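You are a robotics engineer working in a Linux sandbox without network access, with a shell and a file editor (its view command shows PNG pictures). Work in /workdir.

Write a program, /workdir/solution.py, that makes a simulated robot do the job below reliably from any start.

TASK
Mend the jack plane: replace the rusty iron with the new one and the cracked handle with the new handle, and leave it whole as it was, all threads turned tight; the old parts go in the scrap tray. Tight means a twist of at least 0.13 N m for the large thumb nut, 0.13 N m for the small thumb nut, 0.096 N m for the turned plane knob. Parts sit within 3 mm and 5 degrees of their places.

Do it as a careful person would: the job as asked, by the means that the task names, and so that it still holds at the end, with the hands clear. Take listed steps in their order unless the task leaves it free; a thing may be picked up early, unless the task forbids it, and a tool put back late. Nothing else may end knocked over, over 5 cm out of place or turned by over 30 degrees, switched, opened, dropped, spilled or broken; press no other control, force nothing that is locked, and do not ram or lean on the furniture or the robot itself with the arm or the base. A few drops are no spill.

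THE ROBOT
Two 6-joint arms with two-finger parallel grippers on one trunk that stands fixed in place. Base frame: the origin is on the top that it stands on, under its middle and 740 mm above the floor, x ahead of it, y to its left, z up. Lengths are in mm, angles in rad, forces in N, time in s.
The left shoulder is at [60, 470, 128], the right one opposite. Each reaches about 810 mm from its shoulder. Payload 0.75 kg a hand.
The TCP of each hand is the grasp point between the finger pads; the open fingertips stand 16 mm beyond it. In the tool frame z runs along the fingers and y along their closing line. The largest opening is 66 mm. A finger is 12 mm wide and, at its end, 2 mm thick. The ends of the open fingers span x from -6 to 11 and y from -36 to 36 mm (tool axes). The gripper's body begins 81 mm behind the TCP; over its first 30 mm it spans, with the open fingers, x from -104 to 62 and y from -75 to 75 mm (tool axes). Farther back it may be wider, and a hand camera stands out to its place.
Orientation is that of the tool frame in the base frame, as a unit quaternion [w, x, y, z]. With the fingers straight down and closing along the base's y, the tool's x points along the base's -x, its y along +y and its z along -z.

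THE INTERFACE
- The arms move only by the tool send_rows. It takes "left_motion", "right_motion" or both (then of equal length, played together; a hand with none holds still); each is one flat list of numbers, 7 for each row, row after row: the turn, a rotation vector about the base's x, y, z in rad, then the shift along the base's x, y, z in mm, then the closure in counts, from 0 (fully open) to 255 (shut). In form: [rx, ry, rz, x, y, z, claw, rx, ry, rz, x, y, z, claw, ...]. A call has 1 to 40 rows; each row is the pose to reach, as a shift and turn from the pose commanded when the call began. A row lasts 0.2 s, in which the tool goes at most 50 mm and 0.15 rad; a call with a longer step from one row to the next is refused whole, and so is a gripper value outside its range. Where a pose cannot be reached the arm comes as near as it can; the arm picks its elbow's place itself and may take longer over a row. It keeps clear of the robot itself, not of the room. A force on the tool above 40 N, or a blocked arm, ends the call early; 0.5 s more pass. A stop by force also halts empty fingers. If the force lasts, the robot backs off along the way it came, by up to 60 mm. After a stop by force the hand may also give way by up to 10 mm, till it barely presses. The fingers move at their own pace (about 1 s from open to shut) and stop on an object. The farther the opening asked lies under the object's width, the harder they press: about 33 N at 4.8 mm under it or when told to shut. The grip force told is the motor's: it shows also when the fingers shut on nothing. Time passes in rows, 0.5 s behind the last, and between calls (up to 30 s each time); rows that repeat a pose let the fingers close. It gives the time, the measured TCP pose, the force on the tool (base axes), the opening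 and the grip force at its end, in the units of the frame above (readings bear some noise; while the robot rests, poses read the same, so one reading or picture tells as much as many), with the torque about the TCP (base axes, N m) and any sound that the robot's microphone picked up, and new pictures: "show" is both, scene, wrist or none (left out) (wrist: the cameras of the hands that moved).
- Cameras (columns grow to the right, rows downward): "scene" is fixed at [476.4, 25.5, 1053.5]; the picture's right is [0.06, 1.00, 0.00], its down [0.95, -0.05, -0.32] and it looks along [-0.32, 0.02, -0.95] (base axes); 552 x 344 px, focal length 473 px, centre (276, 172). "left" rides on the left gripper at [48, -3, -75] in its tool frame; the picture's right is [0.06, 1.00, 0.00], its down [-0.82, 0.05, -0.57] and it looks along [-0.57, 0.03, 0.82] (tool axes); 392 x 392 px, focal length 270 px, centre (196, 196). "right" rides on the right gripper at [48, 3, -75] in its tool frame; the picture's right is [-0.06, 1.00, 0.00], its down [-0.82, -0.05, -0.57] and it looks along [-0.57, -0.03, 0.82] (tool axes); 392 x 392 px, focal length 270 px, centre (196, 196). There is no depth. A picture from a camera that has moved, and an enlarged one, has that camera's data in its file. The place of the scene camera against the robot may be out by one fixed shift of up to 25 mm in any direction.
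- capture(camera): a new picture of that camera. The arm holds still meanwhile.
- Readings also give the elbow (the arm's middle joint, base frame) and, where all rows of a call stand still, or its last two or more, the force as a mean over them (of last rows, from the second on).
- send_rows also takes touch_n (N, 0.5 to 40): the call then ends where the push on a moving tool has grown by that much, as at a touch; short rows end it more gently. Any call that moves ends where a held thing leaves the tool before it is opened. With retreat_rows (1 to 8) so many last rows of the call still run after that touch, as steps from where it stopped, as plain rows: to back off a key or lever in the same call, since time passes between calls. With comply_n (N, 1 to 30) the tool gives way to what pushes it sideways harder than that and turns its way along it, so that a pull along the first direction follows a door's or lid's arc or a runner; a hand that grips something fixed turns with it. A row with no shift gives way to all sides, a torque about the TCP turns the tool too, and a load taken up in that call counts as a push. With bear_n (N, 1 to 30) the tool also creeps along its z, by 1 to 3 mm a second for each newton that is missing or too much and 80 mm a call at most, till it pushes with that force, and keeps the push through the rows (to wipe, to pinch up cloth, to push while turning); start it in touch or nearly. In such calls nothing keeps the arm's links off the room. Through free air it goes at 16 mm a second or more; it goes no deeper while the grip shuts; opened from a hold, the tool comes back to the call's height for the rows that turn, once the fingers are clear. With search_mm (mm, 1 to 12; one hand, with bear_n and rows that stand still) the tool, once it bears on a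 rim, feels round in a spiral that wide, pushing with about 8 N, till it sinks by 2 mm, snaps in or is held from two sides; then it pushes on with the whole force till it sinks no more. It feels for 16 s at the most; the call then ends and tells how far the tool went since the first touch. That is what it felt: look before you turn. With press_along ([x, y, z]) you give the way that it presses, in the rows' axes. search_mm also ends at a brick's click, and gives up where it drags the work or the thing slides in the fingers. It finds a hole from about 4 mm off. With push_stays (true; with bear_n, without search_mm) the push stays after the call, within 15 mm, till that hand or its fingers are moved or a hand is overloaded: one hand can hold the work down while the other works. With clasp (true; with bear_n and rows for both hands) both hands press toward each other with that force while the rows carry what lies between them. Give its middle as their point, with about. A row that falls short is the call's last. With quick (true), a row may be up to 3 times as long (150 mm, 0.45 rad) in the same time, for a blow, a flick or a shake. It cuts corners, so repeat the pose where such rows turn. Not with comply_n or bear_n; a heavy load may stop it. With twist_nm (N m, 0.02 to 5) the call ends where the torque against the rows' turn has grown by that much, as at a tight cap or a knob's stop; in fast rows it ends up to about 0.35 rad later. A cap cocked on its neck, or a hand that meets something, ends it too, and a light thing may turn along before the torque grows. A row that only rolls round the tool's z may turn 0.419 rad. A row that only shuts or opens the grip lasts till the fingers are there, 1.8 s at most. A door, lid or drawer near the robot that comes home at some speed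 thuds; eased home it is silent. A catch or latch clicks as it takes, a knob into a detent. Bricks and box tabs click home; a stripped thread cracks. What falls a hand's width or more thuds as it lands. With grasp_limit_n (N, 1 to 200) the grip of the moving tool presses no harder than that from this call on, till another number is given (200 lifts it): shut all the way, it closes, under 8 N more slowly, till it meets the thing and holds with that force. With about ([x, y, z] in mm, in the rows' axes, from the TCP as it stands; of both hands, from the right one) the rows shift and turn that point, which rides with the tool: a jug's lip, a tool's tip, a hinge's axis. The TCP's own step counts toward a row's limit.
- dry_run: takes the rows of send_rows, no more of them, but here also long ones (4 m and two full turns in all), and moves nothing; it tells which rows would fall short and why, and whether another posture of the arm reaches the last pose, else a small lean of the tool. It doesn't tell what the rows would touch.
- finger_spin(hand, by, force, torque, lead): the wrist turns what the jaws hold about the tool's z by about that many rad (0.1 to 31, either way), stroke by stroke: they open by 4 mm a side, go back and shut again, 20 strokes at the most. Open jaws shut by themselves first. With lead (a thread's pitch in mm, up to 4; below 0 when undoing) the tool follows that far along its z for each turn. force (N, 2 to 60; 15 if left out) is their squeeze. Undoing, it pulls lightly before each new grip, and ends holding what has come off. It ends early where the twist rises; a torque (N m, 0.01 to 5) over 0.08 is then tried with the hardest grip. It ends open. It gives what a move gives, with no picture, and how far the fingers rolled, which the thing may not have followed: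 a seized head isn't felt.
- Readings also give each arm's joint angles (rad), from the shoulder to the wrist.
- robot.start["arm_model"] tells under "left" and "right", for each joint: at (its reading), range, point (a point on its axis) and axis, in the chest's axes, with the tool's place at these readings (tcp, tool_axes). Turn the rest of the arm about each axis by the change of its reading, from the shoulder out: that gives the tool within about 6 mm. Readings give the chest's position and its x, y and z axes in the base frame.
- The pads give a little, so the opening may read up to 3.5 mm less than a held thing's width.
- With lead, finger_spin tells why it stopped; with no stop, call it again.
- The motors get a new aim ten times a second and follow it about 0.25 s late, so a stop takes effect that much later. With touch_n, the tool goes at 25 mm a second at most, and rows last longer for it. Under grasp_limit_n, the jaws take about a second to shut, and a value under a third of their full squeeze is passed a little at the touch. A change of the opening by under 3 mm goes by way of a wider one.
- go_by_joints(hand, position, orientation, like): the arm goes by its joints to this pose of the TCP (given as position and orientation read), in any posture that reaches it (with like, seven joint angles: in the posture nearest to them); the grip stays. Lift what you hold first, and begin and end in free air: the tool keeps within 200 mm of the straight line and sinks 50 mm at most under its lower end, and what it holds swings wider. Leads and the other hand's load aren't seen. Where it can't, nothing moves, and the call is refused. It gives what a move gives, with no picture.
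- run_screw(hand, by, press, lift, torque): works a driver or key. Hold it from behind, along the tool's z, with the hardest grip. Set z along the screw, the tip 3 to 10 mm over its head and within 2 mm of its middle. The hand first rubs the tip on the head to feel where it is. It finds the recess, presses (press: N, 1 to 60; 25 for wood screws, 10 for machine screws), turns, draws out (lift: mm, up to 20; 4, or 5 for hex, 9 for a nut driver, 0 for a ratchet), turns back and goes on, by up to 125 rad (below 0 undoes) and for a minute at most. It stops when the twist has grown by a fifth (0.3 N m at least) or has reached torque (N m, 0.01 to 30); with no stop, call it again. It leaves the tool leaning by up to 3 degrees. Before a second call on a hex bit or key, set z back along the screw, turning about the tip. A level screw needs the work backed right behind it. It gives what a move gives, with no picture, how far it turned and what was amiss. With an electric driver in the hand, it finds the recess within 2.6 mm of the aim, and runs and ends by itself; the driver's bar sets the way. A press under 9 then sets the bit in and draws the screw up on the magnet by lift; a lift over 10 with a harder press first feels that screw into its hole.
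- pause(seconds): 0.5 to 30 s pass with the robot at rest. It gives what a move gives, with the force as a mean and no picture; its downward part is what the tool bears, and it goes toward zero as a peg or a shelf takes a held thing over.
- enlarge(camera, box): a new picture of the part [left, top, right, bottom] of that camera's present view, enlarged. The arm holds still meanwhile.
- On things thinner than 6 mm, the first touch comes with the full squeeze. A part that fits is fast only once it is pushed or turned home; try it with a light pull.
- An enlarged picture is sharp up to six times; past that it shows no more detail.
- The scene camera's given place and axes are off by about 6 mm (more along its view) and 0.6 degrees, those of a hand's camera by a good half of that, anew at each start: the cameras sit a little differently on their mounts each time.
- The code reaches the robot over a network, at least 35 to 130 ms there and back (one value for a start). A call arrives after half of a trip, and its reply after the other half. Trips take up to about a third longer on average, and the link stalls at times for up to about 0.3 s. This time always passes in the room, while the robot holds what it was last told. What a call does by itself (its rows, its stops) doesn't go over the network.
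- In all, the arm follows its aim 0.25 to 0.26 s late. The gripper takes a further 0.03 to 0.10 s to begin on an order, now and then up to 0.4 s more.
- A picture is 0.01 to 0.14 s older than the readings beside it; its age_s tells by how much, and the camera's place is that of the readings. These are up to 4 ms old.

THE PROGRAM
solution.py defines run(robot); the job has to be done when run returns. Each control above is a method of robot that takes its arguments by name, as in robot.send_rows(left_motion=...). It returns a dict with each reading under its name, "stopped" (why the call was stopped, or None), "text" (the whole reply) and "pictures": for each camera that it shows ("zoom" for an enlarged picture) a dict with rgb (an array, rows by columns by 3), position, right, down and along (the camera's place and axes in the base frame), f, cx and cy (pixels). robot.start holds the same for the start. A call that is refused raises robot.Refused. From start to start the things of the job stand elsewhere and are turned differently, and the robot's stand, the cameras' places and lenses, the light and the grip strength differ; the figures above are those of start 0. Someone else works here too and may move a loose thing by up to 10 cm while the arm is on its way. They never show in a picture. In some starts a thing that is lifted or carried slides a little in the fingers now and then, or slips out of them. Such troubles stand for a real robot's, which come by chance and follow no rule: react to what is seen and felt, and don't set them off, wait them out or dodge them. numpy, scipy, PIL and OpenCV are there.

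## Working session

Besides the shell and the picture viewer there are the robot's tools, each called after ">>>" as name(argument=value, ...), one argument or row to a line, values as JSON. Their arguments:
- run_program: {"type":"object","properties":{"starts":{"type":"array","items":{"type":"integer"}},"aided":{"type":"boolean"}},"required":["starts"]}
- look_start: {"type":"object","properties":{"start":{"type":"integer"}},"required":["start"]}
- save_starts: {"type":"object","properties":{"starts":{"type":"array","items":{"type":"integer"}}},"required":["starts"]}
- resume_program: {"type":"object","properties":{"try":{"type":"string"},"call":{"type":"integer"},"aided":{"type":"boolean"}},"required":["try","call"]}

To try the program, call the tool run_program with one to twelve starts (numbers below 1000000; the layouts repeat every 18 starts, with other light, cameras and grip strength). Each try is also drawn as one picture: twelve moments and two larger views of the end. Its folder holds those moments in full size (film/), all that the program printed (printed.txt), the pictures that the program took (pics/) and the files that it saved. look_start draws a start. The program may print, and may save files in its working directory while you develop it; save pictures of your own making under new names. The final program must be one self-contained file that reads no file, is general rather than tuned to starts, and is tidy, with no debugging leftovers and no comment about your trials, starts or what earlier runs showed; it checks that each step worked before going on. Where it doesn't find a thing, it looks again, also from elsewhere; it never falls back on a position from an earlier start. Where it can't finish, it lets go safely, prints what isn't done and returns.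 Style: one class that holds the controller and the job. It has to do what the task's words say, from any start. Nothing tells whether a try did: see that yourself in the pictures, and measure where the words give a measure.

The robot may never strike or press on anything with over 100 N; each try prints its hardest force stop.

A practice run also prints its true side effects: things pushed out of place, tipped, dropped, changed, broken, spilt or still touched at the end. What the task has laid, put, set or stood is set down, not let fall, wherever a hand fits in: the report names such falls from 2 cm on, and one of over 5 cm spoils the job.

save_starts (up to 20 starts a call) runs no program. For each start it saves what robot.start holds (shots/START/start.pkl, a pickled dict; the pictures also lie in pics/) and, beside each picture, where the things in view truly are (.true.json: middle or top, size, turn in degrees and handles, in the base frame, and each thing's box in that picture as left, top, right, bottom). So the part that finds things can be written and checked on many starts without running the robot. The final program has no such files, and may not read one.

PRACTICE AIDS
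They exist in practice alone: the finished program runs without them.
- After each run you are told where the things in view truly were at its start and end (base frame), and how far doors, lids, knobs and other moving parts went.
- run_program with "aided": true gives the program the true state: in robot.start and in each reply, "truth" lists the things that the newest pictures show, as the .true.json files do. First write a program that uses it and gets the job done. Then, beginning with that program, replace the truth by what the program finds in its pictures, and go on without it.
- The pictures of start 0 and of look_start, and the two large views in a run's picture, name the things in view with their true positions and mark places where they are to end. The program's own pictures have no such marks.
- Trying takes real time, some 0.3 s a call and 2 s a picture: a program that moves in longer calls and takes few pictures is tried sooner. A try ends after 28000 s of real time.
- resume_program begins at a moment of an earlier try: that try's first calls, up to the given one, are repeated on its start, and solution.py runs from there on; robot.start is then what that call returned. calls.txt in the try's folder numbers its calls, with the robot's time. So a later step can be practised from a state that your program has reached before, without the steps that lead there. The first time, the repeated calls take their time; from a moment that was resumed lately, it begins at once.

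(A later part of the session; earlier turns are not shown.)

```bash
cd /workdir && cat src/c_find.py && sed -n 1,300p src/d_job.py
```

```text
# --------------------------------------------------------------------------- finding things
NEUTRAL = np.array([0.095, 0.045])  # log(red / green) and log(blue / green) of grey, against the mat
HUES = {MAT: -NEUTRAL, RED: np.array([0.8, -0.1]), WOOD: np.array([0.36, -0.32]), RUST: np.array([0.42, -0.22]),
        BRASS: np.array([0.17, -0.4])}
CELL = 5.0
GRID = np.stack(np.meshgrid(np.arange(-260, 500, CELL), np.arange(-620, 620, CELL), indexing="ij"), axis=-1)


def fit_mount(shots, mount):
    """The camera's pose on the tool that best explains pictures of the fingers at known openings."""
    sets, centre, best = [], inv(mount), (mount, 0.0)
    for picture, opening in shots:
        mesh = finger_mesh(opening)
        tips = np.minimum(mesh["a"][:, 2], mesh["b"][:, 2]) > -31
        mesh.update({key: mesh[key][tips] for key in ("a", "b", "one", "two", "sharp", "tone")})
        sets.append((dict(picture, rgb=picture["rgb"][:round(picture["cy"] + 0.24 * picture["f"])]), mesh))
    for shift in product((0, -3, 3), (0, -3, 3), (0, -6, 6)):
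        view, spread, shares = pose(shift) @ centre, camera_spread(centre, 0.35, (2.5, 2.5, 5)), []
        for picture, mesh in sets:
            view, share, spread = fit_edges([picture], mesh, view, spread, None, (8, 4, 2), None if shares else centre)
            shares.append(share)
        best = max(best, (inv(view), np.mean(shares)), key=lambda fit: fit[1])
        if best[1] > 0.97:
            break
    return best


def silhouette(picture, mesh, margin=0, tone=None):
    """The pixels that a mesh in the camera's frame covers, or only its faces of one tone, with a margin."""
    mask = np.zeros(picture["rgb"].shape[:2], np.uint8)
    shown = (mesh["triangles"][..., 2].min(axis=1) > 5) & ((mesh["paint"] == tone) | (tone is None))
    for corners in pixels(picture, mesh["triangles"][shown]):
        cv2.fillConvexPoly(mask, np.clip(corners, -9000, 9000).round().astype(np.int32), 1)
    return cv2.dilate(mask, np.ones((2 * margin + 1,) * 2, np.uint8)) > 0


def from_above(picture, camera, image, height=0.0):
    """An image of the picture's size laid on the grid at that height; zero where the camera sees it badly or not."""
    points = np.dstack([GRID, np.full(GRID.shape[:2], height)])
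    seen = moved(inv(camera), points)
    places = pixels(picture, seen)
    steep = norm(points[..., :2] - camera[:2, 3], axis=2) < 2.2 * (camera[2, 3] - height)
    return sampled(image.astype(np.float32), places) * (within(picture, places) & (seen[..., 2] > 20) & steep)


def tone_maps(picture, camera, blind):
    """How well each pixel suits each tone, from 0 to 1. The greenest of the bench near the robot is the mat."""
    logs = np.log(cv2.GaussianBlur(picture["rgb"].astype(np.float32), (0, 0), 0.9) + 4)
    colours = np.dstack([logs[..., 0] - logs[..., 1], logs[..., 2] - logs[..., 1], logs[..., 1]])
    bench = from_above(picture, camera, ~blind & (colours[..., 2] > 3.6)) * (norm(GRID / (1, 1.7), axis=2) < 360) > 0.99
    samples = np.stack([from_above(picture, camera, colours[..., k])[bench] for k in range(3)], axis=1)
    samples = samples if len(samples) > 20 else colours.reshape(-1, 3)
    redness = samples @ (2, 1, 0)
    colours -= np.median(samples[redness <= np.percentile(redness, 8) + 0.08], axis=0)
    chroma, brightness = colours[..., :2] - NEUTRAL, colours[..., 2]
    maps = {}
    for tone, hue in HUES.items():
        depth = np.clip(chroma @ hue / (hue @ hue), 0.6, 1.4)[..., None]
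        maps[tone] = np.exp(-(norm(chroma - depth * hue, axis=2) / (0.06 + 0.07 * norm(hue))) ** 4)
    colourless = norm(chroma, axis=2) < 0.17
    maps[MAT] *= (chroma @ unit(NEUTRAL) < -0.5 * norm(NEUTRAL)) & (logs.min(axis=2) < 5.46)
    maps[GREY] = colourless * (1 - maps[MAT]) * (brightness > -1)
    maps[STEEL] = maps[GREY] * np.clip(2 + 3 * brightness, 0, 1)
    maps[ASH] = maps[GREY] * np.clip(chroma @ (20, -20) - 0.1, 0, 1)
    maps[PALE] = maps[GREY] * (brightness > 0.3)
    maps[DARK] = maps[PLAIN] = colourless * np.clip(-1 - 5 * brightness, 0, 1)
    return maps


def probes(mesh):
    """Points, tones and weights by which to spot a thing from above: some on each of its tones, some round it."""
    surface = skin(mesh, 3.0)
    points, paint = surface["points"], surface["paint"]
    near = cKDTree(points[:, :2]).query(points[:, :2], 12)[1]
    shown = paint[near[np.arange(len(points)), points[near, 2].argmax(axis=1)]] == paint
    groups = [(points[shown & (paint == tone)], tone) for tone in set(paint[shown])]
    groups = [(group[::1 + len(group) // 60], tone) for group, tone in groups if len(group) > 30 and tone != PLAIN]
    around = (points[::7, None, :2] + circle(11, 0, 8)[:, :2]).reshape(-1, 2)
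    around = around[cKDTree(points[:, :2]).query(around)[0] > 9]
    weights = [0.65 / len(groups)] * len(groups) + [0.35]
    groups.append((np.c_[around, np.zeros(len(around))][::1 + len(around) // 60], MAT))
    return [(point, tone, weight / len(group)) for (group, tone), weight in zip(groups, weights) for point in group]


def sightings(picture, camera, evidence, mesh, yaws):
    """The places where the tones speak most for a mesh that rests on the bench, with their scores."""
    marks, layers, scores = probes(mesh), {}, []
    for yaw in yaws:
        score, turn = np.zeros(GRID.shape[:2], np.float32), pose(yaw=yaw)[:2, :3] / CELL
        for point, tone, weight in marks:
            key = tone, round(point[2] / 8)
            if key not in layers:
                layer = from_above(picture, camera, evidence[tone], 8.0 * key[1])
                layer = (layer + cv2.dilate(layer, np.ones((3, 3)))) / 2
                layers[key] = np.pad(np.minimum(layer, 0.3 if tone == MAT else 1), 40)
            row, column = np.round(turn @ point + 40).astype(int)
            score += weight * layers[key][row:row + len(score), column:column + score.shape[1]]
        scores.append(score)
    scores, found = np.array(scores), []
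    for _ in range(4):
        turn, row, column = np.unravel_index(scores.argmax(), scores.shape)
        found.append((scores.max(), pose((*GRID[row, column], 0), yaws[turn])))
        alike = abs((yaws - yaws[turn] + 180) % 360 - 180) < 35
        scores[alike, max(row - 5, 0):row + 6, max(column - 5, 0):column + 6] = -1
    return found


def likeness(picture, evidence, mesh):
    """How well the tones in and round its silhouette bear out a mesh in the camera's frame, from -1 to 1."""
    tones = set(mesh["paint"])
    inside = silhouette(picture, mesh)
    agreed = np.max([np.where(silhouette(picture, mesh, 0, tone), evidence[tone], -1) for tone in tones], axis=0)
    beside = silhouette(picture, mesh, 6) & ~silhouette(picture, mesh, 2)
    if not inside.any() or not beside.any():
        return -1.0
    unlike = np.where(evidence[MAT] > 0, 1, -np.max([np.maximum(evidence[tone], 0) for tone in tones], axis=0))
    framed = within(picture, pixels(picture, mesh["a"])).mean()
    return framed * (0.6 * agreed[inside].mean() + 0.4 * unlike[beside].mean())


# --------------------------------------------------------------------------- the job
ARM_SPREAD = np.r_[[0.014] * 3, [0.05] * 3, [0.01] * 6, [0.005] * 3, [1.5] * 6]
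ARM_DRIFT = np.r_[[0.002] * 3, [0.004] * 3, np.zeros(15)]
REACH_DRIFT = np.r_[np.zeros(18), 1, 1, 2.5]
STILL = np.array([0.6, 0.6, 0.8, 1.2, 1.2, 4]) / 1000
OPEN, GAPE = 66.0, 13.0
TURNS, PITCH = 6.0, 1.0
FAINT = {"tray": 0.1, "cracked handle": 0.18}
OUTLOOKS = ((300, 410, 90), (270, 120, 80), (180, 210, -150), (290, 120, -150), (290, 330, 180))
DETOURS = ((0, 0), (50, 0), (0, 70), (-50, 0), (100, 0), (60, 150))
SHOULDERS = {"left": (60, 470), "right": (60, -470)}
PARKED = {"left": gripping((310, 430, 300)), "right": gripping((310, -430, 300))}


class PlaneMender:
    """Moves the arms, keeps track of the things and of the arms' errors, and does the job."""

    def __init__(self, robot):
        self.robot, self.now = robot, robot.start
        self.arms = {hand: arm_of(robot.start["arm_model"][hand], robot.start["chest position"]) for hand in HANDS}
        self.aims = {hand: self.joints(hand) for hand in HANDS}
        self.leads = {hand: np.zeros((2, 6)) for hand in HANDS}
        self.claws = dict.fromkeys(HANDS, 0.0)
        self.mounts = {hand: inv(forward(self.arms[hand], self.joints(hand))[0])
                       @ camera_pose(robot.start["pictures"][hand]) for hand in HANDS}
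        self.errors = {hand: np.zeros(21) for hand in HANDS}
        self.looked = dict(self.aims)
        self.slots = {name: 42 + 6 * k + np.arange(6) for k, name in enumerate(MESHES)}
        self.slots.update(left=np.arange(21), right=21 + np.arange(21))
        self.spread = np.diag(np.r_[ARM_SPREAD, ARM_SPREAD, np.zeros(6 * len(MESHES))] ** 2)
        self.places = {"stand": pose()}
        self.fitted = {"knob", "rusty iron", "cap", "large nut", "cracked handle", "small nut"}
        self.held, self.lost, self.failures = {}, set(), Counter()
        self.pictures, self.bare = [], np.zeros(GRID.shape[:2], bool)
        self.margins = np.full(GRID.shape[:2], 99.0, np.float32)
        self.adrift = dict.fromkeys(HANDS, True)
        self.busy = None
        self.turns = {"large nut": 0.0, "small nut": 0.0, "knob": 0.0}

    # ----------------------------------------------------------------------- readings
    def joints(self, hand):
        """The joint angles, refined by the finer reading of the tool's place."""
        joints = self.arms[hand]["signs"] * np.array(self.now[hand + "_joint angles"])[self.arms[hand]["used"]]
        tool, slopes = forward(self.arms[hand], joints)
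        miss = self.now[hand + "_position"] - tool[:3, 3]
        return joints + slopes[3:].T @ np.linalg.solve(slopes[3:] @ slopes[3:].T + 2e4 * np.eye(3), miss)

    def tool(self, hand, joints=None):
        return bent(self.arms[hand], self.joints(hand) if joints is None else joints, self.errors[hand])[0]

    def opening(self, hand):
        return self.now[hand + "_gripper_width"]

    def force(self, hand):
        return norm(self.now[hand + "_contact_force"])

    def solve(self, hand, goal, near=None):
        return backward(self.arms[hand], goal, self.errors[hand], near)

    def reach(self, hand, goal, near=None):
        joints = self.solve(hand, goal, near)
        if joints is None:
            raise RuntimeError(f"the {hand} arm cannot reach its goal")
        return joints

    def dipped(self, hand, joints, depth):
        """The joint angles after the shoulder alone has lowered the tool by so much."""
        return joints - np.eye(6)[1] * depth / forward(self.arms[hand], joints)[1][5, 1]

    def place_of(self, name):
        for hand, (held, grip) in self.held.items():
            if held == name:
                return self.tool(hand) @ grip
        return self.places["plane"] @ PARTS[name]["seat"] if name in self.fitted else self.places[name]

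    # ----------------------------------------------------------------------- moving
    def edges(self, hand, joints):
        """The aims at which the joints come to rest at these angles, on their way down and on their way up."""
        edges = joints + friction(self.arms[hand], joints) + self.leads[hand]
        if hand in self.held:
            name, grip = self.held[hand]
            tool, slopes = forward(self.arms[hand], joints)
            weight = np.array([0, 0, PARTS[name]["weight"]])
            edges += np.r_[np.cross(tool[:3, :3] @ grip[:3, 3], weight), weight] @ slopes / STIFFNESS
        return edges

    def send(self, hand, aims, **options):
        """Sends aims for the joints as rows of the tool; tells whether they ran on without the twist asked for."""
        for first in range(0, len(aims), 40):
            origin = forward(self.arms[hand], self.aims[hand])[0]
            rows = [np.r_[gap(origin, forward(self.arms[hand], aim)[0]), self.claws[hand]]
                    for aim in aims[first:first + 40]]
            self.now = self.robot.send_rows(**{hand + "_motion": np.ravel(rows).tolist()}, **options)
            self.aims[hand] = aims[first:first + 40][-1]
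            stop = self.now["stopped"] or "out of reach" in self.now["text"] and "fell short of its way"
            if stop:
                self.aims[hand], self.adrift[hand] = self.joints(hand), True
                if "twist_nm" in options and "torque grew" in stop:
                    return False
                raise RuntimeError(f"the {hand} arm {stop}")
        return True

    def play(self, hand, path, pace=40.0, relax=True, **options):
        """Takes the joints through the path, each led by as much as its friction needs, and then eases the lead."""
        last, aims = self.joints(hand), [self.aims[hand]]
        for joints in path:
            down, up = self.edges(hand, joints)
            moving = abs(joints - last) > STILL
            aim = np.where(moving, np.where(joints > last, up, down), aims[-1])
            last = np.where(moving, joints, last)
            sweep = forward(self.arms[hand], (aim + aims[-1]) / 2)[1] @ (aim - aims[-1])
            count = int(np.ceil(max(norm(sweep[3:]) / pace, norm(sweep[:3]) * 340 / pace, 0.5)))
            aims.extend(np.linspace(aims[-1], aim, count + 1)[1:])
        aims += aims[-1:] * 2 + [self.edges(hand, last).mean(axis=0) if relax else aims[-1]]
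        self.send(hand, aims[1:], **options)

    def line(self, hand, start, goal, spacing):
        """The joint angles along the straight way from the start angles to the goal, or None."""
        origin = self.tool(hand, start)
        way, path = gap(origin, goal), [start]
        for share in np.linspace(0, 1, 2 + int(max(norm(way[3:]), 340 * norm(way[:3])) / spacing))[1:]:
            between = nudge(np.r_[share * way[:3], 0, 0, 0]) @ origin
            between[:3, 3] = origin[:3, 3] + share * way[3:]
            path.append(self.solve(hand, between, path[-1]))
            if path[-1] is None or abs(path[-1] - path[-2]).max() > 1:
                return None
        return path[1:]

    def glide(self, hand, goal, pace=15.0, **options):
        path = self.line(hand, self.joints(hand), goal, 0.8 * pace)
        if path is None:
            raise RuntimeError(f"the {hand} arm cannot reach its goal")
        self.play(hand, path, pace, **options)

    def settle(self, hand, goal, tolerance=0.6, point=(0, 0, FINGERTIP), tries=7):
        """Trims the tool's pose in free air with the fewest joints that will do, and learns their friction.

        The tolerance holds sideways for that point of the tool's frame. Tells whether it was met."""
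        scale = 1 / np.r_[np.radians([0.9, 0.9, 1.0]), 1, 1, 2.5] / tolerance
        for attempt in range(tries + 1):
            joints, tool = self.joints(hand), self.tool(hand)
            miss = scale * gap(tool @ pose(point), goal @ pose(point))
            if max(norm(miss[:3]), norm(miss[3:5]), abs(miss[5])) < 1:
                return True
            if attempt == tries or self.force(hand) > 15:
                return False
            slopes = forward(self.arms[hand], joints)[1]
            slopes[3:] += np.cross(slopes[:3].T, tool[:3, :3] @ point).T
            step = quietest_step(slopes * scale[:, None], miss)
            self.play(hand, [joints + step], 25)
            short = np.clip(joints + step - self.joints(hand), -0.006, 0.006)
            self.leads[hand] = np.clip(self.leads[hand] + 0.5 * short * [step < -STILL, step > STILL], -0.02, 0.02)

    def anchor(self, hand):
        """Makes the robot's own aim, which a stop leaves unknown, agree with the one kept here."""
        self.aims[hand], self.adrift[hand] = self.edges(hand, self.joints(hand)).mean(axis=0), False
        tool = forward(self.arms[hand], self.aims[hand])[0]
        x, y, z, w = Rotation.from_matrix(tool[:3, :3]).as_quat().tolist()
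        self.now = self.robot.go_by_joints(hand=hand, position=tool[:3, 3].tolist(), orientation=[w, x, y, z],
                                           like=self.now[hand + "_joint angles"])

    def ease(self, hand):
        """Lets the arm stay where it has got to, so that it no longer presses."""
        self.send(hand, [self.edges(hand, self.joints(hand)).mean(axis=0)] * 2)

    def set_opening(self, hand, width, **options):
        self.claws[hand] = float(np.clip(255 * (1 - width / OPEN), 0, 255))
        self.send(hand, [self.aims[hand]], **options)

    # ----------------------------------------------------------------------- keeping clear
    def obstacles(self, without=()):
        names = [name for name in (*self.places, *(self.fitted if "plane" in self.places else ())) if name not in without]
        return np.concatenate([moved(self.place_of(name), SKINS[name]["points"]) for name in names])

    def clearance(self, tool, opening, points, load=None):
        """The room that the hand and its load have among the points and over the bench."""
        points = moved(inv(tool), points[norm(points - tool[:3, 3] + 70 * tool[:3, 2], axis=1) < 240])
        fingers, body = hand_gaps(points, opening)
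        corners = moved(tool, HAND_CORNERS)
        room = min(fingers, body - 4, corners[:, 2].min(), 560 - abs(corners[:, 1]).max())
        if load is not None:
            shape = SKINS[load[0]]["points"]
            room = min(room, box_gap(moved(inv(load[1]), points), shape.min(axis=0), shape.max(axis=0)),
                       moved(tool @ load[1], shape)[:, 2].min())
        return room

    def margin(self, points):
        """How far points lie inside the bench's mat, seen from above."""
        return sampled(self.margins, ((points[..., :2] - GRID[0, 0]) / CELL)[..., ::-1])

    def trespass(self, tool):
        """How far the hand reaches into what may stand beyond the mat and lean away from it, such as the leaflet."""
        corners = moved(tool, HAND_CORNERS)
        return np.max((15 - self.margin(corners) - corners[:, 2] / 2.2) * (corners[:, 2] < 300), initial=0)

    def travel(self, hand, goal):
        """Brings the tool to the goal by the lowest way that keeps clear of everything, and a load over the mat."""
        if self.busy not in (None, hand):
            self.park(self.busy)
        self.busy = hand
        start, end = self.joints(hand), self.reach(hand, goal)
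        points, load = self.obstacles(), self.held.get(hand)

        def room(joints):
            return self.clearance(self.tool(hand, joints), self.opening(hand), points, load)

        def stray(joints):
            tool = self.tool(hand, joints)
            return self.trespass(tool), max(70 - self.margin(tool[None, :3, 3])[0], 0) / 2 if load else 0

        def raised(joints, height):
            tool = self.tool(hand, joints)
            for rise in np.linspace(max(height - tool[2, 3], 0), 0, 5):
                way = self.line(hand, joints, pose((0, 0, rise)) @ tool, 30) if rise > 5 else []
                if way is not None:
                    return [joints] + way

        wanted, ways = min(25, room(start) - 2, room(end) - 2), []
        allowed = np.maximum(stray(start), stray(end)) + 5
        low = load or norm((goal - self.tool(hand))[:2, 3]) < 40
        for height, (ahead, aside) in product((0, 150, 190, 230, 270)[not low:], DETOURS):
            up, down = raised(start, height), raised(end, height)[::-1]
            middle = (up[-1] + down[0]) / 2
            via = pose((ahead, aside * np.sign(SHOULDERS[hand][1]), 0)) @ self.tool(hand, middle)
            via[2, 3] = max(via[2, 3], height)
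            middle = self.solve(hand, via, middle)
            if middle is not None and abs(2 * middle - up[-1] - down[0]).max() < 2:
                count = 2 + int(abs(up[-1] - down[0]).max() / 0.16)
                across = [*np.linspace(up[-1], middle, count)[1:], *np.linspace(middle, down[0], count)[1:]]
                least = min(map(room, up + across + down))
                beyond = np.maximum(np.max(list(map(stray, across)), axis=0) - allowed, 0).sum()
                if least >= min(wanted, 6):
                    ways.append((min(least - wanted, 0) - beyond, up[1:], across, down[1:]))
                if ways and ways[-1][0] == 0:
                    break
        if not ways:
            raise RuntimeError(f"the {hand} arm has no clear way")
        _, up, across, down = max(ways, key=lambda way: way[0])
        self.leads[hand] *= 0.8
        self.play(hand, up + up[-1:] + across + down, 30 if load else 40)

    def park(self, hand):
        self.travel(hand, PARKED[hand])
        self.busy = None

    def roll(self, hand, angle, rate=0.36, **options):
        """Turns only the last joint to that angle; tells whether it got there without the twist asked for."""
        turn = np.r_[0, 0, 0, 0, 0, angle - self.aims[hand][5]]
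        aims = list(np.linspace(self.aims[hand], self.aims[hand] + turn, 2 + int(abs(turn[5]) / rate))[1:])
        return self.send(hand, aims + aims[-1:] * 2, **options)

    # ----------------------------------------------------------------------- seeing
    def photo(self, hand):
        """A picture from a hand's camera, with the state of that arm."""
        self.send(hand, [self.aims[hand]], show="wrist")
        return dict(self.now["pictures"][hand], hand=hand, joints=self.joints(hand), opening=self.opening(hand))

    def camera(self, picture):
        return self.tool(picture["hand"], picture["joints"]) @ self.mounts[picture["hand"]]

    def calibrate(self, hand):
        """Finds the hand camera's true seat from the outlines of the fingers; tells whether that worked."""
        shots = []
        for width in (20, 42, OPEN):
            self.set_opening(hand, width)
            shots.append((self.photo(hand), self.opening(hand)))
        mount, share = fit_mount(shots, self.mounts[hand])
        if share > 0.8:
            self.mounts[hand] = mount
        return share > 0.8

    def assume(self, name, place, degrees, mm):
        """Starts afresh with a loose thing at a place, unsure by so much about the base's axes."""
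        slots = self.slots[name]
        self.places[name] = place
        self.fitted.discard(name)
        self.spread[slots, :] = self.spread[:, slots] = 0
        self.spread[np.ix_(slots, slots)] = own_spread(place, degrees, mm)

    def whole(self, name, without=None):
        """A thing's mesh with the parts that are fitted to it."""
        parts = sorted(self.fitted - {without}) if name == "plane" else []
        return joined(MESHES[name], *[placed(MESHES[part], pose((0, 0, self.slack(part))) @ PARTS[part]["seat"])
                                      for part in parts])

    def slack(self, name):
        """How far a nut has been run up its bolt."""
        return PITCH * np.clip(self.turns.get(name, 0), 0, TURNS)

    def cover(self, picture, name):
        """What may hide a thing in a picture, in the camera's frame: the fingers, the load and tall things."""
        hand, camera = picture["hand"], self.camera(picture)
        meshes = [placed(finger_mesh(picture["opening"]), inv(self.mounts[hand]))]
        if hand in self.held and self.held[hand][0] != name:
            meshes.append(placed(MESHES[self.held[hand][0]], inv(self.mounts[hand]) @ self.held[hand][1]))
        if name in self.places:
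            meshes += [placed(self.whole(other), inv(camera) @ place) for other, place in self.places.items()
                       if other not in (name, "tray", "rest") and norm((place - self.places[name])[:2, 3]) < 170]
```

```bash
cd /workdir && sed -n 300,580p src/d_job.py
```

```text
                       if other not in (name, "tray", "rest") and norm((place - self.places[name])[:2, 3]) < 170]
        return joined(*meshes)

    def confirm(self, name, picture, starts=1, leniency=0.0):
        """Fits a thing near its known place in a picture and corrects it and the arm; tells if it is there."""
        hand, joints = picture["hand"], picture["joints"]
        slots, change = np.r_[self.slots[hand], self.slots[name]], abs(joints - self.looked[hand])
        self.spread[self.slots[hand], self.slots[hand]] += (ARM_DRIFT ** 2 * min(1, 0.02 + change.max())
                                                            + REACH_DRIFT ** 2 * min(1, change[:3].max()))
        self.looked[hand] = joints

        def view_with(step):
            tool = bent(self.arms[hand], joints, self.errors[hand] + step[:21])[0]
            return inv(tool @ self.mounts[hand]) @ self.places[name] @ nudge(step[21:])

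        centre = view_with(np.zeros(27))
        slopes = np.transpose([step_of(inv(centre) @ view_with(step)) for step in np.eye(27) * 1e-4]) / 1e-4
        spread = slopes @ self.spread[np.ix_(slots, slots)] @ slopes.T + camera_spread(centre, 0.06, 0.2)
        view, share, left = best_fit(picture, self.whole(name), centre, spread, self.cover(picture, name), starts)
        if share < 0.68 - FAINT.get(name, 0) - leniency:
            return False
        gain = self.spread[:, slots] @ slopes.T @ inv(spread)
        step = gain @ step_of(inv(centre) @ view)
        self.spread -= gain @ (spread - left) @ gain.T
        for side in HANDS:
            self.errors[side] = self.errors[side] + step[self.slots[side]]
        for thing in self.places:
            self.places[thing] = self.places[thing] @ nudge(step[self.slots[thing]])
        return True

    def shows(self, picture, name):
        """The share of a thing that lies in a picture and not behind the fingers."""
        points = moved(inv(self.camera(picture)) @ self.places[name], SKINS[name]["points"][::9])
        return np.mean(within(picture, pixels(picture, points)) & ~hidden(points, self.cover(picture, None)))

    def evidence(self, picture, name=None):
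        """What each pixel says for or against each tone; nothing where the hand or another thing explains it."""
        camera = self.camera(picture)
        blind = silhouette(picture, self.cover(picture, None), 4)
        if "tones" not in picture:
            picture["tones"] = tone_maps(picture, camera, blind)
        tones = picture["tones"]
        for other in self.places.keys() - {name}:
            mesh = placed(self.whole(other), inv(camera) @ self.places[other])
            for tone in set(mesh["paint"]):
                alike = tones[tone] + (tone in (PLAIN, DARK)) * tones[GREY] - (other == "tray") * tones[ASH] > 0.2
                blind = blind | silhouette(picture, mesh, 4, tone) & alike
        return {tone: (2 * suits - 1) * ~blind for tone, suits in tones.items()}

    def look(self, hand, name):
        """Takes a picture, checks the hand's load in it and corrects the place of a thing that may have been nudged."""
        picture, slots = self.photo(hand), self.slots[name]
        if hand in self.held:
            self.inspect(picture)
        self.spread[np.ix_(slots, slots)] += own_spread(self.places[name], (0, 0, 0.23), (0.7, 0.7, 0))
        if not self.confirm(name, picture) and not self.confirm(name, picture, 15, 0.07):
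            self.lost.add(name)
            raise RuntimeError(f"the {name} is not where it was")
        return picture

    def holds(self, hand):
        return abs(self.opening(hand) - span(*self.held[hand]) + 1.5) < 3.5

    def inspect(self, picture):
        """Measures how the load sits in the fingers."""
        hand = picture["hand"]
        (name, grip), mount = self.held[hand], self.mounts[hand]
        cover = self.cover(picture, name)
        if not self.holds(hand):
            raise RuntimeError(f"the {name} has left the fingers")
        degrees, mm = ((0.3, 0.3, 0.1), (0.1, 0.1, 1.5)) if name in self.turns else ((0.7, 2, 0.7), (1.2, 0.3, 1.2))
        for starts, slack in ((1, 1), (20, 4)):
            spread = camera_spread(grip, slack * np.array(degrees), slack * np.array(mm))
            view, share, _ = best_fit(picture, MESHES[name], inv(mount) @ grip, spread, cover, starts)
            if share > 0.72 - FAINT.get(name, 0):
                break
        if share < 0.5 - FAINT.get(name, 0):
            raise RuntimeError(f"the {name} is not seen in the fingers")
        self.held[hand] = name, mount @ view

    def gauge(self, name, picture):
        """Where a part on the plane is seen to be, or None."""
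        plane = inv(self.camera(picture)) @ self.places["plane"]
        cover = joined(self.cover(picture, None), placed(self.whole("plane", name), plane))
        spread = np.diag(np.r_[np.radians([2, 2, 3]), 1, 1, 3] ** 2)
        view, share, _ = best_fit(picture, MESHES[name], plane @ PARTS[name]["seat"], spread, cover, 6)
        return self.camera(picture) @ view if share > 0.65 else None

    def seated(self, name, place, leniency=1.0):
        """Whether a part at that place sits on its seat."""
        off = inv(self.places["plane"] @ PARTS[name]["seat"]) @ place
        mm, degrees = norm(off[:3, 3]), tilt(off) if name in self.turns else np.degrees(norm(turn_of(off)))
        return mm < 2.8 * leniency and degrees < 4 * leniency

    # ----------------------------------------------------------------------- finding
    def viewpoints(self, hand, point, height):
        """Poses of the tool, so high over the bench, from which its camera sees the point; the easiest first."""
        points, poses = self.obstacles(), []
        for yaw, back in product(range(0, 360, 30), (0.0, 0.25, 0.5)):
            tool = pose((*point[:2], 0), yaw) @ gripping((-back * height, 0, height))
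            joints = self.solve(hand, tool)
            if joints is not None and self.clearance(tool, OPEN, points, self.held.get(hand)) > 30:
                cost = 4 * abs(back - 0.22) + abs(joints - self.joints(hand)).max() / 3
                poses.append((cost + self.strain(hand, tool, OPEN, points, 0), tool))
        return [tool for _, tool in sorted(poses, key=lambda pair: pair[0])]

    def nearest_hand(self, name):
        return min(self.held or HANDS, key=lambda hand: norm(self.place_of(name)[:2, 3] - SHOULDERS[hand]))

    def views(self, hand, point, heights):
        """Pictures of a point on the bench from these heights, each from another side."""
        used = []
        if hand not in self.held:
            self.set_opening(hand, OPEN)
        for height in heights:
            tools = self.viewpoints(hand, point, height)
            tools.sort(key=lambda tool: any(norm(turn_of(inv(tool) @ other)) < 1 for other in used))
            if tools:
                used.append(tools[0])
                self.travel(hand, tools[0])
                yield self.photo(hand)

    def overview(self):
        """Pictures that together show the whole bench, from one hand and then the other."""
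        for hand in sorted(HANDS, key=lambda hand: hand != self.busy):
            side = np.sign(SHOULDERS[hand][1])
            if hand not in self.held:
                self.set_opening(hand, OPEN)
            for x, y, yaw in OUTLOOKS:
                self.travel(hand, gripping((x, side * y, 300), side * yaw))
                yield self.photo(hand)

    def candidates(self, name, pictures):
        """Where a thing may be, going by these pictures: places with their pictures, the likeliest first."""
        yaws = np.arange(0, 360, 30 if "nut" in name else 12 if name in PARTS else 6)
        rests = [(rest, self.whole(name)) for rest in resting(name)]
        if name == "new iron":
            rests.append((ON_REST, joined(MESHES[name], MESHES["rest"])))
        if "handle" in name:
            rests += [(pose((0, 0, 11), roll=roll), MESHES[name]) for roll in (65, -65)]
        elif name in PARTS:
            rests += [(pose((0, 0, height)) @ rests[0][0], MESHES[name]) for height in (20, 40)]
        guesses, found = [], []
        for picture in pictures:
            camera, evidence = self.camera(picture), self.evidence(picture, name)
            for rest, mesh in rests:
                guesses += [(score, place @ rest, picture, evidence, mesh)
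                            for score, place in sightings(picture, camera, evidence, placed(mesh, rest), yaws)]
            if name in PARTS and "plane" in self.places and len(pictures) == 1:
                guesses.append((1, self.places["plane"] @ PARTS[name]["seat"], picture, evidence, MESHES[name]))
        guesses = [guess for guess in guesses if self.margin(guess[1][None, :3, 3]) > -55]
        for _, place, picture, evidence, mesh in sorted(guesses, key=lambda guess: -guess[0])[:16]:
            camera, spread = self.camera(picture), own_spread(place, 7 if name in PARTS else 3, 5)
            view, share, _ = best_fit(picture, mesh, inv(camera) @ place, spread, self.cover(picture, name), 6)
            found.append((share * likeness(picture, evidence, placed(mesh, view)), camera @ view, picture))
        return [find[1:] for find in sorted(found, key=lambda find: -find[0]) if find[0] > 0.35]

    def adopt(self, name, place, picture):
        """Takes a sighting as a thing's place; tells whether the picture bears it out."""
        if name in PARTS and "plane" in self.places and self.seated(name, place, 1.6):
            self.assume(name, self.places["plane"] @ PARTS[name]["seat"], 0.7, (1, 1, 0.7 + 2 * (name in self.turns)))
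        elif name in PARTS:
            self.assume(name, place, 8, 15)
        else:
            self.assume(name, levelled(name, place), (0.1, 0.1, 4), (25, 25, 0.2))
        return self.confirm(name, picture, 12)

    def study(self, hand, name):
        """Looks at a thing closely from several sides; tells whether it is there."""
        pictures, rise = [], 70 * (hand in self.held)
        for picture in self.views(hand, self.places[name][:3, 3], np.add((200, 170, 150), rise)):
            if not self.confirm(name, picture, 12):
                return False
            pictures.append(picture)
        if name == "new iron" and sum(map(self.bevel, pictures)) < -0.08:
            self.assume(name, self.places[name] @ pose(yaw=180), 1, 1)
        if pictures and name in PARTS:
            self.classify(name, pictures[-1])
        return bool(pictures)

    def bevel(self, picture):
        """How much darker the new iron looks where its bevel should be than at its other end."""
        points = [(x, y, 2) for x in (-55.5, -46, 46, 55.5) for y in range(-16, 17, 4)]
        places = pixels(picture, moved(inv(self.camera(picture)) @ self.places["new iron"], points))
        shades = np.log(sampled(picture["rgb"].mean(axis=2), places) + 4).reshape(4, -1).mean(axis=1)
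        return shades @ (-1, 1, -1, 1)

    def classify(self, name, picture):
        """Notes what a part rests on, where that is its seat, the bench, the tray or the iron's rest."""
        place = self.places[name]
        if name in self.turns and self.on_bolt(name) and self.height(name) < PARTS[name]["entry"]:
            self.turns[name] = np.clip(self.height(name) / PITCH, 0, TURNS)
        elif not self.seated(name, place):
            floors = (4,) if self.in_tray(name) else (0, 12) if name == "new iron" else (0,)
            flat = min((levelled(name, place, floor) for floor in floors), key=lambda flat: abs((flat - place)[2, 3]))
            alone = self.rooms(name, [flat], 1)[0] > 4
            if abs((flat - place)[2, 3]) < 5 + 3 * alone and posture(name, place)[1] < 4 + 11 * alone:
                self.assume(name, flat, (0.2, 0.2, 2), (3, 3, 0.3))
                self.confirm(name, picture, 4)
            if name == "new iron" and abs((ON_REST - place)[2, 3]) < 5 and "rest" not in self.places:
                self.assume("rest", self.places[name], 0, 0)
            return
        self.fitted.add(name)
        del self.places[name]

    def search(self, name):
        """Looks for a thing round the place where it was last known to be, and then all over the bench."""
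        last = self.places.get(name)
        nearby = [] if last is None else self.views(self.nearest_hand(name), last[:3, 3], (280, 240, 260, 220))
        self.lost.add(name)
        for picture in chain(nearby, self.overview()):
            for place, _ in self.candidates(name, [picture])[:1]:
                if name == "new iron" and last is not None and abs(heading(inv(last) @ place)) > 90:
                    place = place @ pose(yaw=180)
                try:
                    if self.adopt(name, place, picture) and self.study(self.nearest_hand(name), name):
                        return self.lost.discard(name)
                finally:
                    if name in self.lost and last is not None:
                        self.places[name] = last
        raise RuntimeError(f"the {name} is not to be found")

    def sight(self, name):
        """Looks for a thing in the pictures of the whole bench."""
        if any(self.adopt(name, *candidate) for candidate in self.candidates(name, self.pictures)[:3]):
            for picture in sorted(self.pictures, key=lambda picture: -self.shows(picture, name)):
                if self.shows(picture, name) > 0.6:
                    self.confirm(name, picture, 8)
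        else:
            self.places.pop(name, None)

    def chart(self):
        """Maps how far each point of the grid lies inside the bench's mat, and if an elbow has a wall behind it."""
        leaning = [name for name, place in self.places.items() if posture(name, place)[1] > 5]
        self.bare |= cKDTree(self.obstacles(leaning)[:, :2]).query(GRID, distance_upper_bound=30)[0] < 30
        for picture in self.pictures:
            mat = from_above(picture, self.camera(picture), self.evidence(picture)[MAT] > 0) > 0.5
            self.bare |= cv2.morphologyEx(np.uint8(mat), cv2.MORPH_OPEN, np.ones((6, 6))) > 0
        inside, outside = (cv2.distanceTransform(np.uint8(side), cv2.DIST_L2, 5) for side in (self.bare, ~self.bare))
        self.margins = CELL * (inside - outside)
        for picture in self.pictures[::len(OUTLOOKS)]:
            if picture["tones"][PALE][len(picture["rgb"]) // 2:].mean() < 0.15:
                self.arms[picture["hand"]]["elbow room"] = 150

    def prepare(self, hand):
        """Brings a hand to its place of waiting and finds its camera's seat."""
        self.play(hand, np.linspace(self.joints(hand), self.solve(hand, PARKED[hand]), 8)[1:])
        self.anchor(hand)
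        for yaw in (0, 40, -40, 170):
            if yaw:
                self.travel(hand, PARKED[hand] @ pose(yaw=yaw))
            if self.calibrate(hand):
                return
        raise RuntimeError(f"the {hand} camera does not make out the fingers")

    def locate(self, *names):
        """Finds things in the pictures of the whole bench and then looks at each of them closely."""
        self.pictures = self.pictures or list(self.overview())
        for name in names:
            self.sight(name)
        self.chart()
        for name in sorted(names, key=lambda name: name not in self.places):
            hands = sorted(HANDS, key=lambda hand: hand != self.busy) if name == "plane" else [None]
            if name not in self.places or not all(self.study(hand or self.nearest_hand(name), name) for hand in hands):
                self.search(name)
        self.chart()

    def survey(self):
        """Finds the plane, the tray and the new handle, and learns the arms' errors from them."""
        for hand in HANDS:
            self.prepare(hand)
        self.pictures = []
        self.locate("plane", "tray", "new handle")
```

```bash
cd /workdir && sed -n 1,300p src/e_work.py
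```

```text
    # ----------------------------------------------------------------------- planning
    def height(self, name):
        """How far a part is over its seat."""
        return (inv(self.places["plane"]) @ self.place_of(name))[2, 3] - PARTS[name]["seat"][2, 3]

    def on_bolt(self, name):
        return norm((inv(self.places["plane"]) @ self.place_of(name) - PARTS[name]["seat"])[:2, 3]) < 7

    def in_tray(self, name):
        points = moved(inv(self.places["tray"]) @ self.place_of(name), FOOTPRINTS[name])
        return name in self.places and (abs(points.mean(axis=0)[:2]) < (70, 95)).all() and points[:, 2].min() < 14

    def lies_ready(self, name):
        """Whether a part rests the right way up on the mat, with room round it."""
        place = self.place_of(name)
        lying = place @ inv(PARTS[name]["lying"])
        return (name in self.places and tilt(lying) < 5 and abs(lying[2, 3]) < 5 and self.margin(place[None, :3, 3]) > 20
                and self.rooms(name, [place], 1)[0] > 8)

    def strain(self, hand, tool, opening, points, lift):
        """What speaks against working with the tool at this pose and so far over it; infinite where it cannot."""
        joints = self.solve(hand, tool)
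        if joints is None or self.solve(hand, pose((0, 0, lift)) @ tool, joints) is None:
            return np.inf
        back = tool @ pose((0, 0, -70))
        room = min(self.clearance(way, opening, points)
                   for way in (tool, (tool + back) / 2, back, pose((0, 0, lift)) @ tool))
        if room < -1.5 or self.solve(hand, back, joints) is None:
            return np.inf
        reach = norm(tool[:2, 3] - 200 * tool[:2, 2] - SHOULDERS[hand])
        return (2 / max(room, 0.25) - 4 * min(room, 0) + max(reach - 400, 220 - reach, 0) / 150
                + 2 * max(1.5 - leeway(self.arms[hand], joints), 0) + max(abs(joints[5]) - 2.6, 0)
                + max(self.trespass(tool), self.trespass(back)) / 12 + 0.3 * (hand != self.busy))

    def takes(self, name, place, worst, lift=60):
        """The easiest ways to take a part from a place, with grips that are better than worst: cost, hand and grip."""
        points = self.obstacles([name])
        takes = [(cost + 1.5 * self.failures[name, hand, grip.tobytes()]
                  + self.strain(hand, place @ grip, span(name, grip) + GAPE, points, lift), hand, grip)
                 for grip, cost in PARTS[name]["grips"] if cost < worst and (place @ grip)[2, 2] < -0.2
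                 and self.clearance(place @ grip, span(name, grip), points) > -1 for hand in HANDS]
        return sorted((take for take in takes if take[0] < np.inf), key=lambda take: take[0])[:20]

    def plan(self, name, targets, worst=np.inf, onward=None, place=None):
        """The hand, grip and target that serve best to move a part, or None; early targets are preferred.

        onward tells whether the work can go on from a target. With place, the part is imagined to rest there."""
        if not targets:
            return None
        if place is not None:
            takes = self.takes(name, place, worst)
        else:
            takes = [(0, hand, inv(grip)) for hand, (held, grip) in self.held.items() if held == name] or self.takes(
                name, self.place_of(name), worst, PARTS[name]["entry"] + 25 if self.on_bolt(name) else 60)
        points, best = self.obstacles([name]), (np.inf, None)
        for rank, (target, lift) in enumerate(targets):
            choice = best
            for cost, hand, grip in takes:
                if cost + 0.03 * rank + 0.2 < choice[0] and (target @ grip)[2, 2] < -0.4:
                    tool = target @ grip if lift > 70 else landing(name, target, grip)
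                    cost += 0.03 * rank + self.strain(hand, tool, span(name, grip) + GAPE, points, lift)
                    choice = min(choice, (cost, (hand, grip, target)), key=lambda choice: choice[0])
            if choice is not best and (onward is None or onward(target)):
                best = choice
        return best[1]

    def rooms(self, name, targets, floor):
        """The room, seen from above, that a part would have at each of the targets."""
        points = self.obstacles([name])
        taken = cKDTree(points[points[:, 2] > floor][:, :2])
        return taken.query([moved(target, FOOTPRINTS[name])[:, :2] for target in targets])[0].min(axis=1)

    def spots(self, name, near, rest):
        """Places on the bare bench with room round them for a part that rests in that way, the nearest first."""
        cells = GRID[::4, ::5][(norm(GRID[::4, ::5] - near, axis=2) < 280) & (self.margins[::4, ::5] > 45)]
        targets = [pose((*cell, 0), yaw) @ rest for cell in cells for yaw in range(0, 360, 45)]
        targets = [target for target in targets if self.margin(moved(target, FOOTPRINTS[name])).min() > 30]
        if not targets:
            return []
        rooms = self.rooms(name, targets, 1)
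        middles = np.array(targets)[:, :2, 3]
        order = np.argsort(norm(middles - near, axis=1) + 4 * np.maximum(45 - rooms, 0)
                           + 2 * np.maximum(170 - norm(middles, axis=1), 0) + np.maximum(90 - self.margin(middles), 0))
        order = order[rooms[order] > 14]
        return [(targets[k], 60) for k in np.r_[order[:24], order[24:600:7]]]

    def rest_spots(self, name):
        """Places on the rest from which the new iron can be taken to its seat, the easiest first."""
        if name != "new iron" or "rest" not in self.places:
            return []
        points, seat = self.obstacles([name]), self.places["plane"] @ IRON_SEAT

        def cost(target):
            return min(self.strain(hand, target @ grip, span(name, grip) + GAPE, points, 60)
                       + self.strain(hand, seat @ grip, span(name, grip) + GAPE, points, 75)
                       for hand in HANDS for grip, cost in PARTS[name]["grips"] if cost < 2)

        targets = [self.places["rest"] @ pose((0, y, 0), yaw) @ pose((x, 0, 0))
                   for x, y, yaw in product((6, 15), (8, 35), (0, 180, 172, -172))]
        costs = np.array([cost(target) for target in targets])
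        return [(targets[k], 60) for k in np.argsort(costs) if costs[k] < min(costs.min() + 3, 99)]

    def tray_spots(self, name, rest):
        """Places on the tray's floor for a part that rests in that way; an iron goes to one side, to leave room."""
        tray = self.places["tray"]
        layout = np.array(list(product((-40, -15, 0, 15, 40), (-60, -45, 0, 45, 60), (0, 90, 180, 270))))
        targets = [tray @ pose((x, y, 4), yaw) @ rest for x, y, yaw in layout]
        rooms = self.rooms(name, targets, tray[2, 3] + 5.5)
        order = np.argsort(-np.minimum(rooms, 22) - 9 * ("iron" in name) * (layout[:, 1] != 0), kind="stable")
        return [(targets[k], 60) for k in order[rooms[order] > 12]]

    def swing(self, hand, name):
        """The widest range of the last joint in which the hand can work a nut or the knob."""
        place, points = self.places["plane"] @ PARTS[name]["seat"], self.obstacles([name])
        tool, best, first = place @ PARTS[name]["grips"][0][0], (0.0, 0.0), None
        joints = self.solve(hand, tool)
        joints = self.solve(hand, tool @ pose(yaw=180)) if joints is None else joints
        if joints is None or self.solve(hand, pose((0, 0, 45)) @ self.tool(hand, joints), joints) is None:
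            return best
        for angle in np.linspace(-2.9, 2.9, 30):
            tool = self.tool(hand, np.r_[joints[:5], angle])
            clear = self.clearance(tool, PARTS[name]["width"] + GAPE, points[points[:, 2] > place[2, 3]]) > 2
            first = (angle if first is None else first) if clear and self.trespass(tool) < 15 else None
            if first is not None and angle - first > best[1] - best[0]:
                best = first, angle
        return best

    # ----------------------------------------------------------------------- handling
    def approach(self, hand, name, grip):
        """Brings the open fingers round a part, looking all the way; grip is the tool's pose on the part."""
        thing, opening = "plane" if name in self.fitted else name, span(name, grip) + GAPE
        self.set_opening(hand, opening, grasp_limit_n=200)
        if thing in self.turns:
            sides = [self.place_of(name) @ grip @ pose((0, 0, -50), yaw) for yaw in (150, -150, 100, -100)]
            points = self.obstacles()
            for tool in [tool for tool in sides if self.strain(hand, tool, opening, points, 0) < 2][:1]:
                self.travel(hand, tool)
                self.look(hand, thing)
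        self.travel(hand, self.place_of(name) @ grip @ pose((0, 0, -70)))
        self.look(hand, thing)
        self.glide(hand, self.place_of(name) @ grip @ pose((0, 0, -35)))
        self.settle(hand, self.place_of(name) @ grip @ pose((0, 0, -35)), 2)
        self.look(hand, thing)
        self.glide(hand, self.place_of(name) @ grip, 10)
        self.look(hand, thing)
        self.settle(hand, self.place_of(name) @ grip)

    def close(self, hand, name, width, force=200):
        self.set_opening(hand, 0, grasp_limit_n=force)
        if abs(self.opening(hand) - width + 1.5) > 3:
            raise RuntimeError(f"the fingers missed the {name}")

    def take(self, hand, name, place):
        """Notes that the hand holds the part, which is at that place."""
        self.held[hand] = name, inv(self.tool(hand)) @ place
        self.fitted.discard(name)
        self.places.pop(name, None)

    def lose(self, hand):
        """Notes that the load has to be looked for under the hand."""
        name = self.held[hand][0]
        place = self.place_of(name) if self.on_bolt(name) else levelled(name, self.place_of(name))
        del self.held[hand]
        self.assume(name, place, 8, 15)
        self.lost.add(name)

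    def rise(self, hand, height):
        self.glide(hand, pose((0, 0, height)) @ self.tool(hand), 10)

    def pull(self, hand, goal, **options):
        """Takes the load up to the goal; tells, by the lag and the force, whether it came freely."""
        self.glide(hand, goal, 7, **options)
        return 1.5 * (goal - self.tool(hand))[2, 3] - self.now[hand + "_contact_force"][2] < 14

    def lift(self, hand):
        """Lifts the load along its bolt or away from what is near, by stages so that one that sticks is felt."""
        load, tool, points = self.held[hand], self.tool(hand), self.obstacles()

        def room(way):
            tools = [pose(share * way) @ tool for share in (0.4, 1)]
            if self.solve(hand, tools[1]) is None:
                return -np.inf
            return sum(min(self.clearance(tool, self.opening(hand), points, load), 10) for tool in tools)

        if self.on_bolt(load[0]):
            way = np.array([0, 0, max(PARTS[load[0]]["entry"] + 15 - self.height(load[0]), 16)])
        else:
            ways = [moved(pose(yaw=yaw), (aside, 0, 40)) for aside in (0, 15) for yaw in range(0, 360, 45)]
            way = max(ways, key=lambda way: room(way) - norm(way[:2]) / 5)
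        for share in np.linspace(16 / way[2], 1, 1 + int(way[2] / 14)):
            if not self.pull(hand, pose(share * way) @ tool):
                self.glide(hand, tool, 6)
                self.lose(hand)
                raise RuntimeError(f"the {load[0]} sticks")

    def centre(self, hand, name, force=200):
        """Shuts the fingers on a loose nut, which slides into the middle between them."""
        self.close(hand, name, PARTS[name]["width"], force)
        tool = self.tool(hand)
        self.places[name] = pose(-tool[:3, 1] * (inv(tool) @ self.places[name])[1, 3]) @ self.places[name]

    def grip_nut(self, hand, name, grip):
        """Grips a loose nut crosswise first, where there is room, so that it ends on the wrist's axis."""
        opening, points, tool = span(name, grip) + GAPE, self.obstacles([name]), self.place_of(name) @ grip
        angle = self.reach(hand, tool)[5]
        turns = [turn for turn in (90, -90, 60, -60) if abs(angle - np.radians(turn)) < 2.9 and all(
            self.strain(hand, tool @ pose(yaw=yaw), opening, points, 0) < 3 for yaw in (turn / 2, turn))]
        self.approach(hand, name, grip @ pose(yaw=turns[0] if turns else 0))
        if turns:
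            self.centre(hand, name, 16)
            self.set_opening(hand, opening)
            self.roll(hand, angle)
        self.centre(hand, name)

    def pick(self, hand, name, grip):
        if hand in self.held:
            return
        self.failures[name, hand, grip.tobytes()] += 1
        if name in self.turns and tilt(grip) > 170 and tilt(self.place_of(name)) < 30:
            self.grip_nut(hand, name, grip)
        else:
            self.approach(hand, name, grip)
            self.close(hand, name, span(name, grip))
        self.take(hand, name, self.place_of(name))
        self.lift(hand)
        self.inspect(self.photo(hand))
        self.failures[name, hand, grip.tobytes()] -= 1

    def let_go(self, hand):
        """Opens the fingers and draws them back."""
        self.set_opening(hand, span(*self.held.pop(hand)) + GAPE)
        self.glide(hand, self.tool(hand) @ pose((0, 0, -45)), 12)

    def put(self, hand, target, support=None):
        """Sets the load down on the bench, or on a support whose place is checked first."""
        name = self.held[hand][0]
        self.travel(hand, pose((0, 0, 45)) @ landing(name, target, inv(self.held[hand][1])))
        if support:
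            on_support = inv(self.places[support]) @ target
            self.look(hand, support)
            target = self.places[support] @ on_support
        else:
            self.inspect(self.photo(hand))
        tool = landing(name, target, inv(self.held[hand][1]))
        self.glide(hand, pose((0, 0, 6)) @ tool, 10)
        self.settle(hand, pose((0, 0, 6)) @ tool, 1.5)
        self.glide(hand, pose((0, 0, -2)) @ tool, 4)
        self.ease(hand)
        shift = (self.place_of(name) - target)[:2, 3]
        self.assume(name, pose((*shift, 0)) @ target, (0.2, 0.2, 3), (2, 2, 0.3))
        self.let_go(hand)
        self.look(hand, name)

    def move(self, name, targets, worst=np.inf, onward=None, support=None):
        """Takes a part to one of the targets; tells whether there was a way to."""
        choice = self.plan(name, targets, worst, onward)
        if choice is not None:
            hand, grip, target = choice
            self.pick(hand, name, grip)
            self.put(hand, target, support)
        return choice is not None

    def turn_over(self, name, near):
        """Sets a part down so that the next move can bring it nearer to the right way up; tells if there was a way."""
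        rests = resting(name)

        def onward(place, better):
            targets = [(pose((*place[:2, 3], 0), yaw) @ rest, 60) for rest in better for yaw in range(0, 360, 45)]
            return self.plan(name, targets, place=place)

        return any(self.move(name, self.spots(name, near, rests[k]), onward=partial(onward, better=rests[:k]))
                   for k in range(1, len(rests)))

    def lay_out(self, name, near, onward=None):
        """Sets a part the right way up on its rest or near a point, if possible where the work can go on from."""
        if self.move(name, self.rest_spots(name)):
            return
        for _ in range(4):
            spots = self.spots(name, near, PARTS[name]["lying"])
            checks = (onward, None) if onward else (None,)
            if any(self.move(name, spots, worst, check) for check in checks for worst in (3, np.inf)):
                return
            if not self.turn_over(name, near):
                break
        raise RuntimeError(f"there is no way to set the {name} down")

    def fetch(self, name, seats):
        """Takes a part in a grip that serves for one of these poses on its seat; gives the hand."""
        targets = [(seat, max(PARTS[name]["entry"] + 35, 71)) for seat in seats]
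        choice = self.plan(name, targets, 2)
        if choice is None:
            self.lay_out(name, (self.place_of(name) + seats[0])[:2, 3] / 2,
                         lambda place: self.plan(name, targets, 3, place=place))
            choice = self.plan(name, targets, 3)
        if choice is None:
            raise RuntimeError(f"there is no way to bring the {name} to its seat")
        self.pick(choice[0], name, choice[1])
        return choice[0]
```

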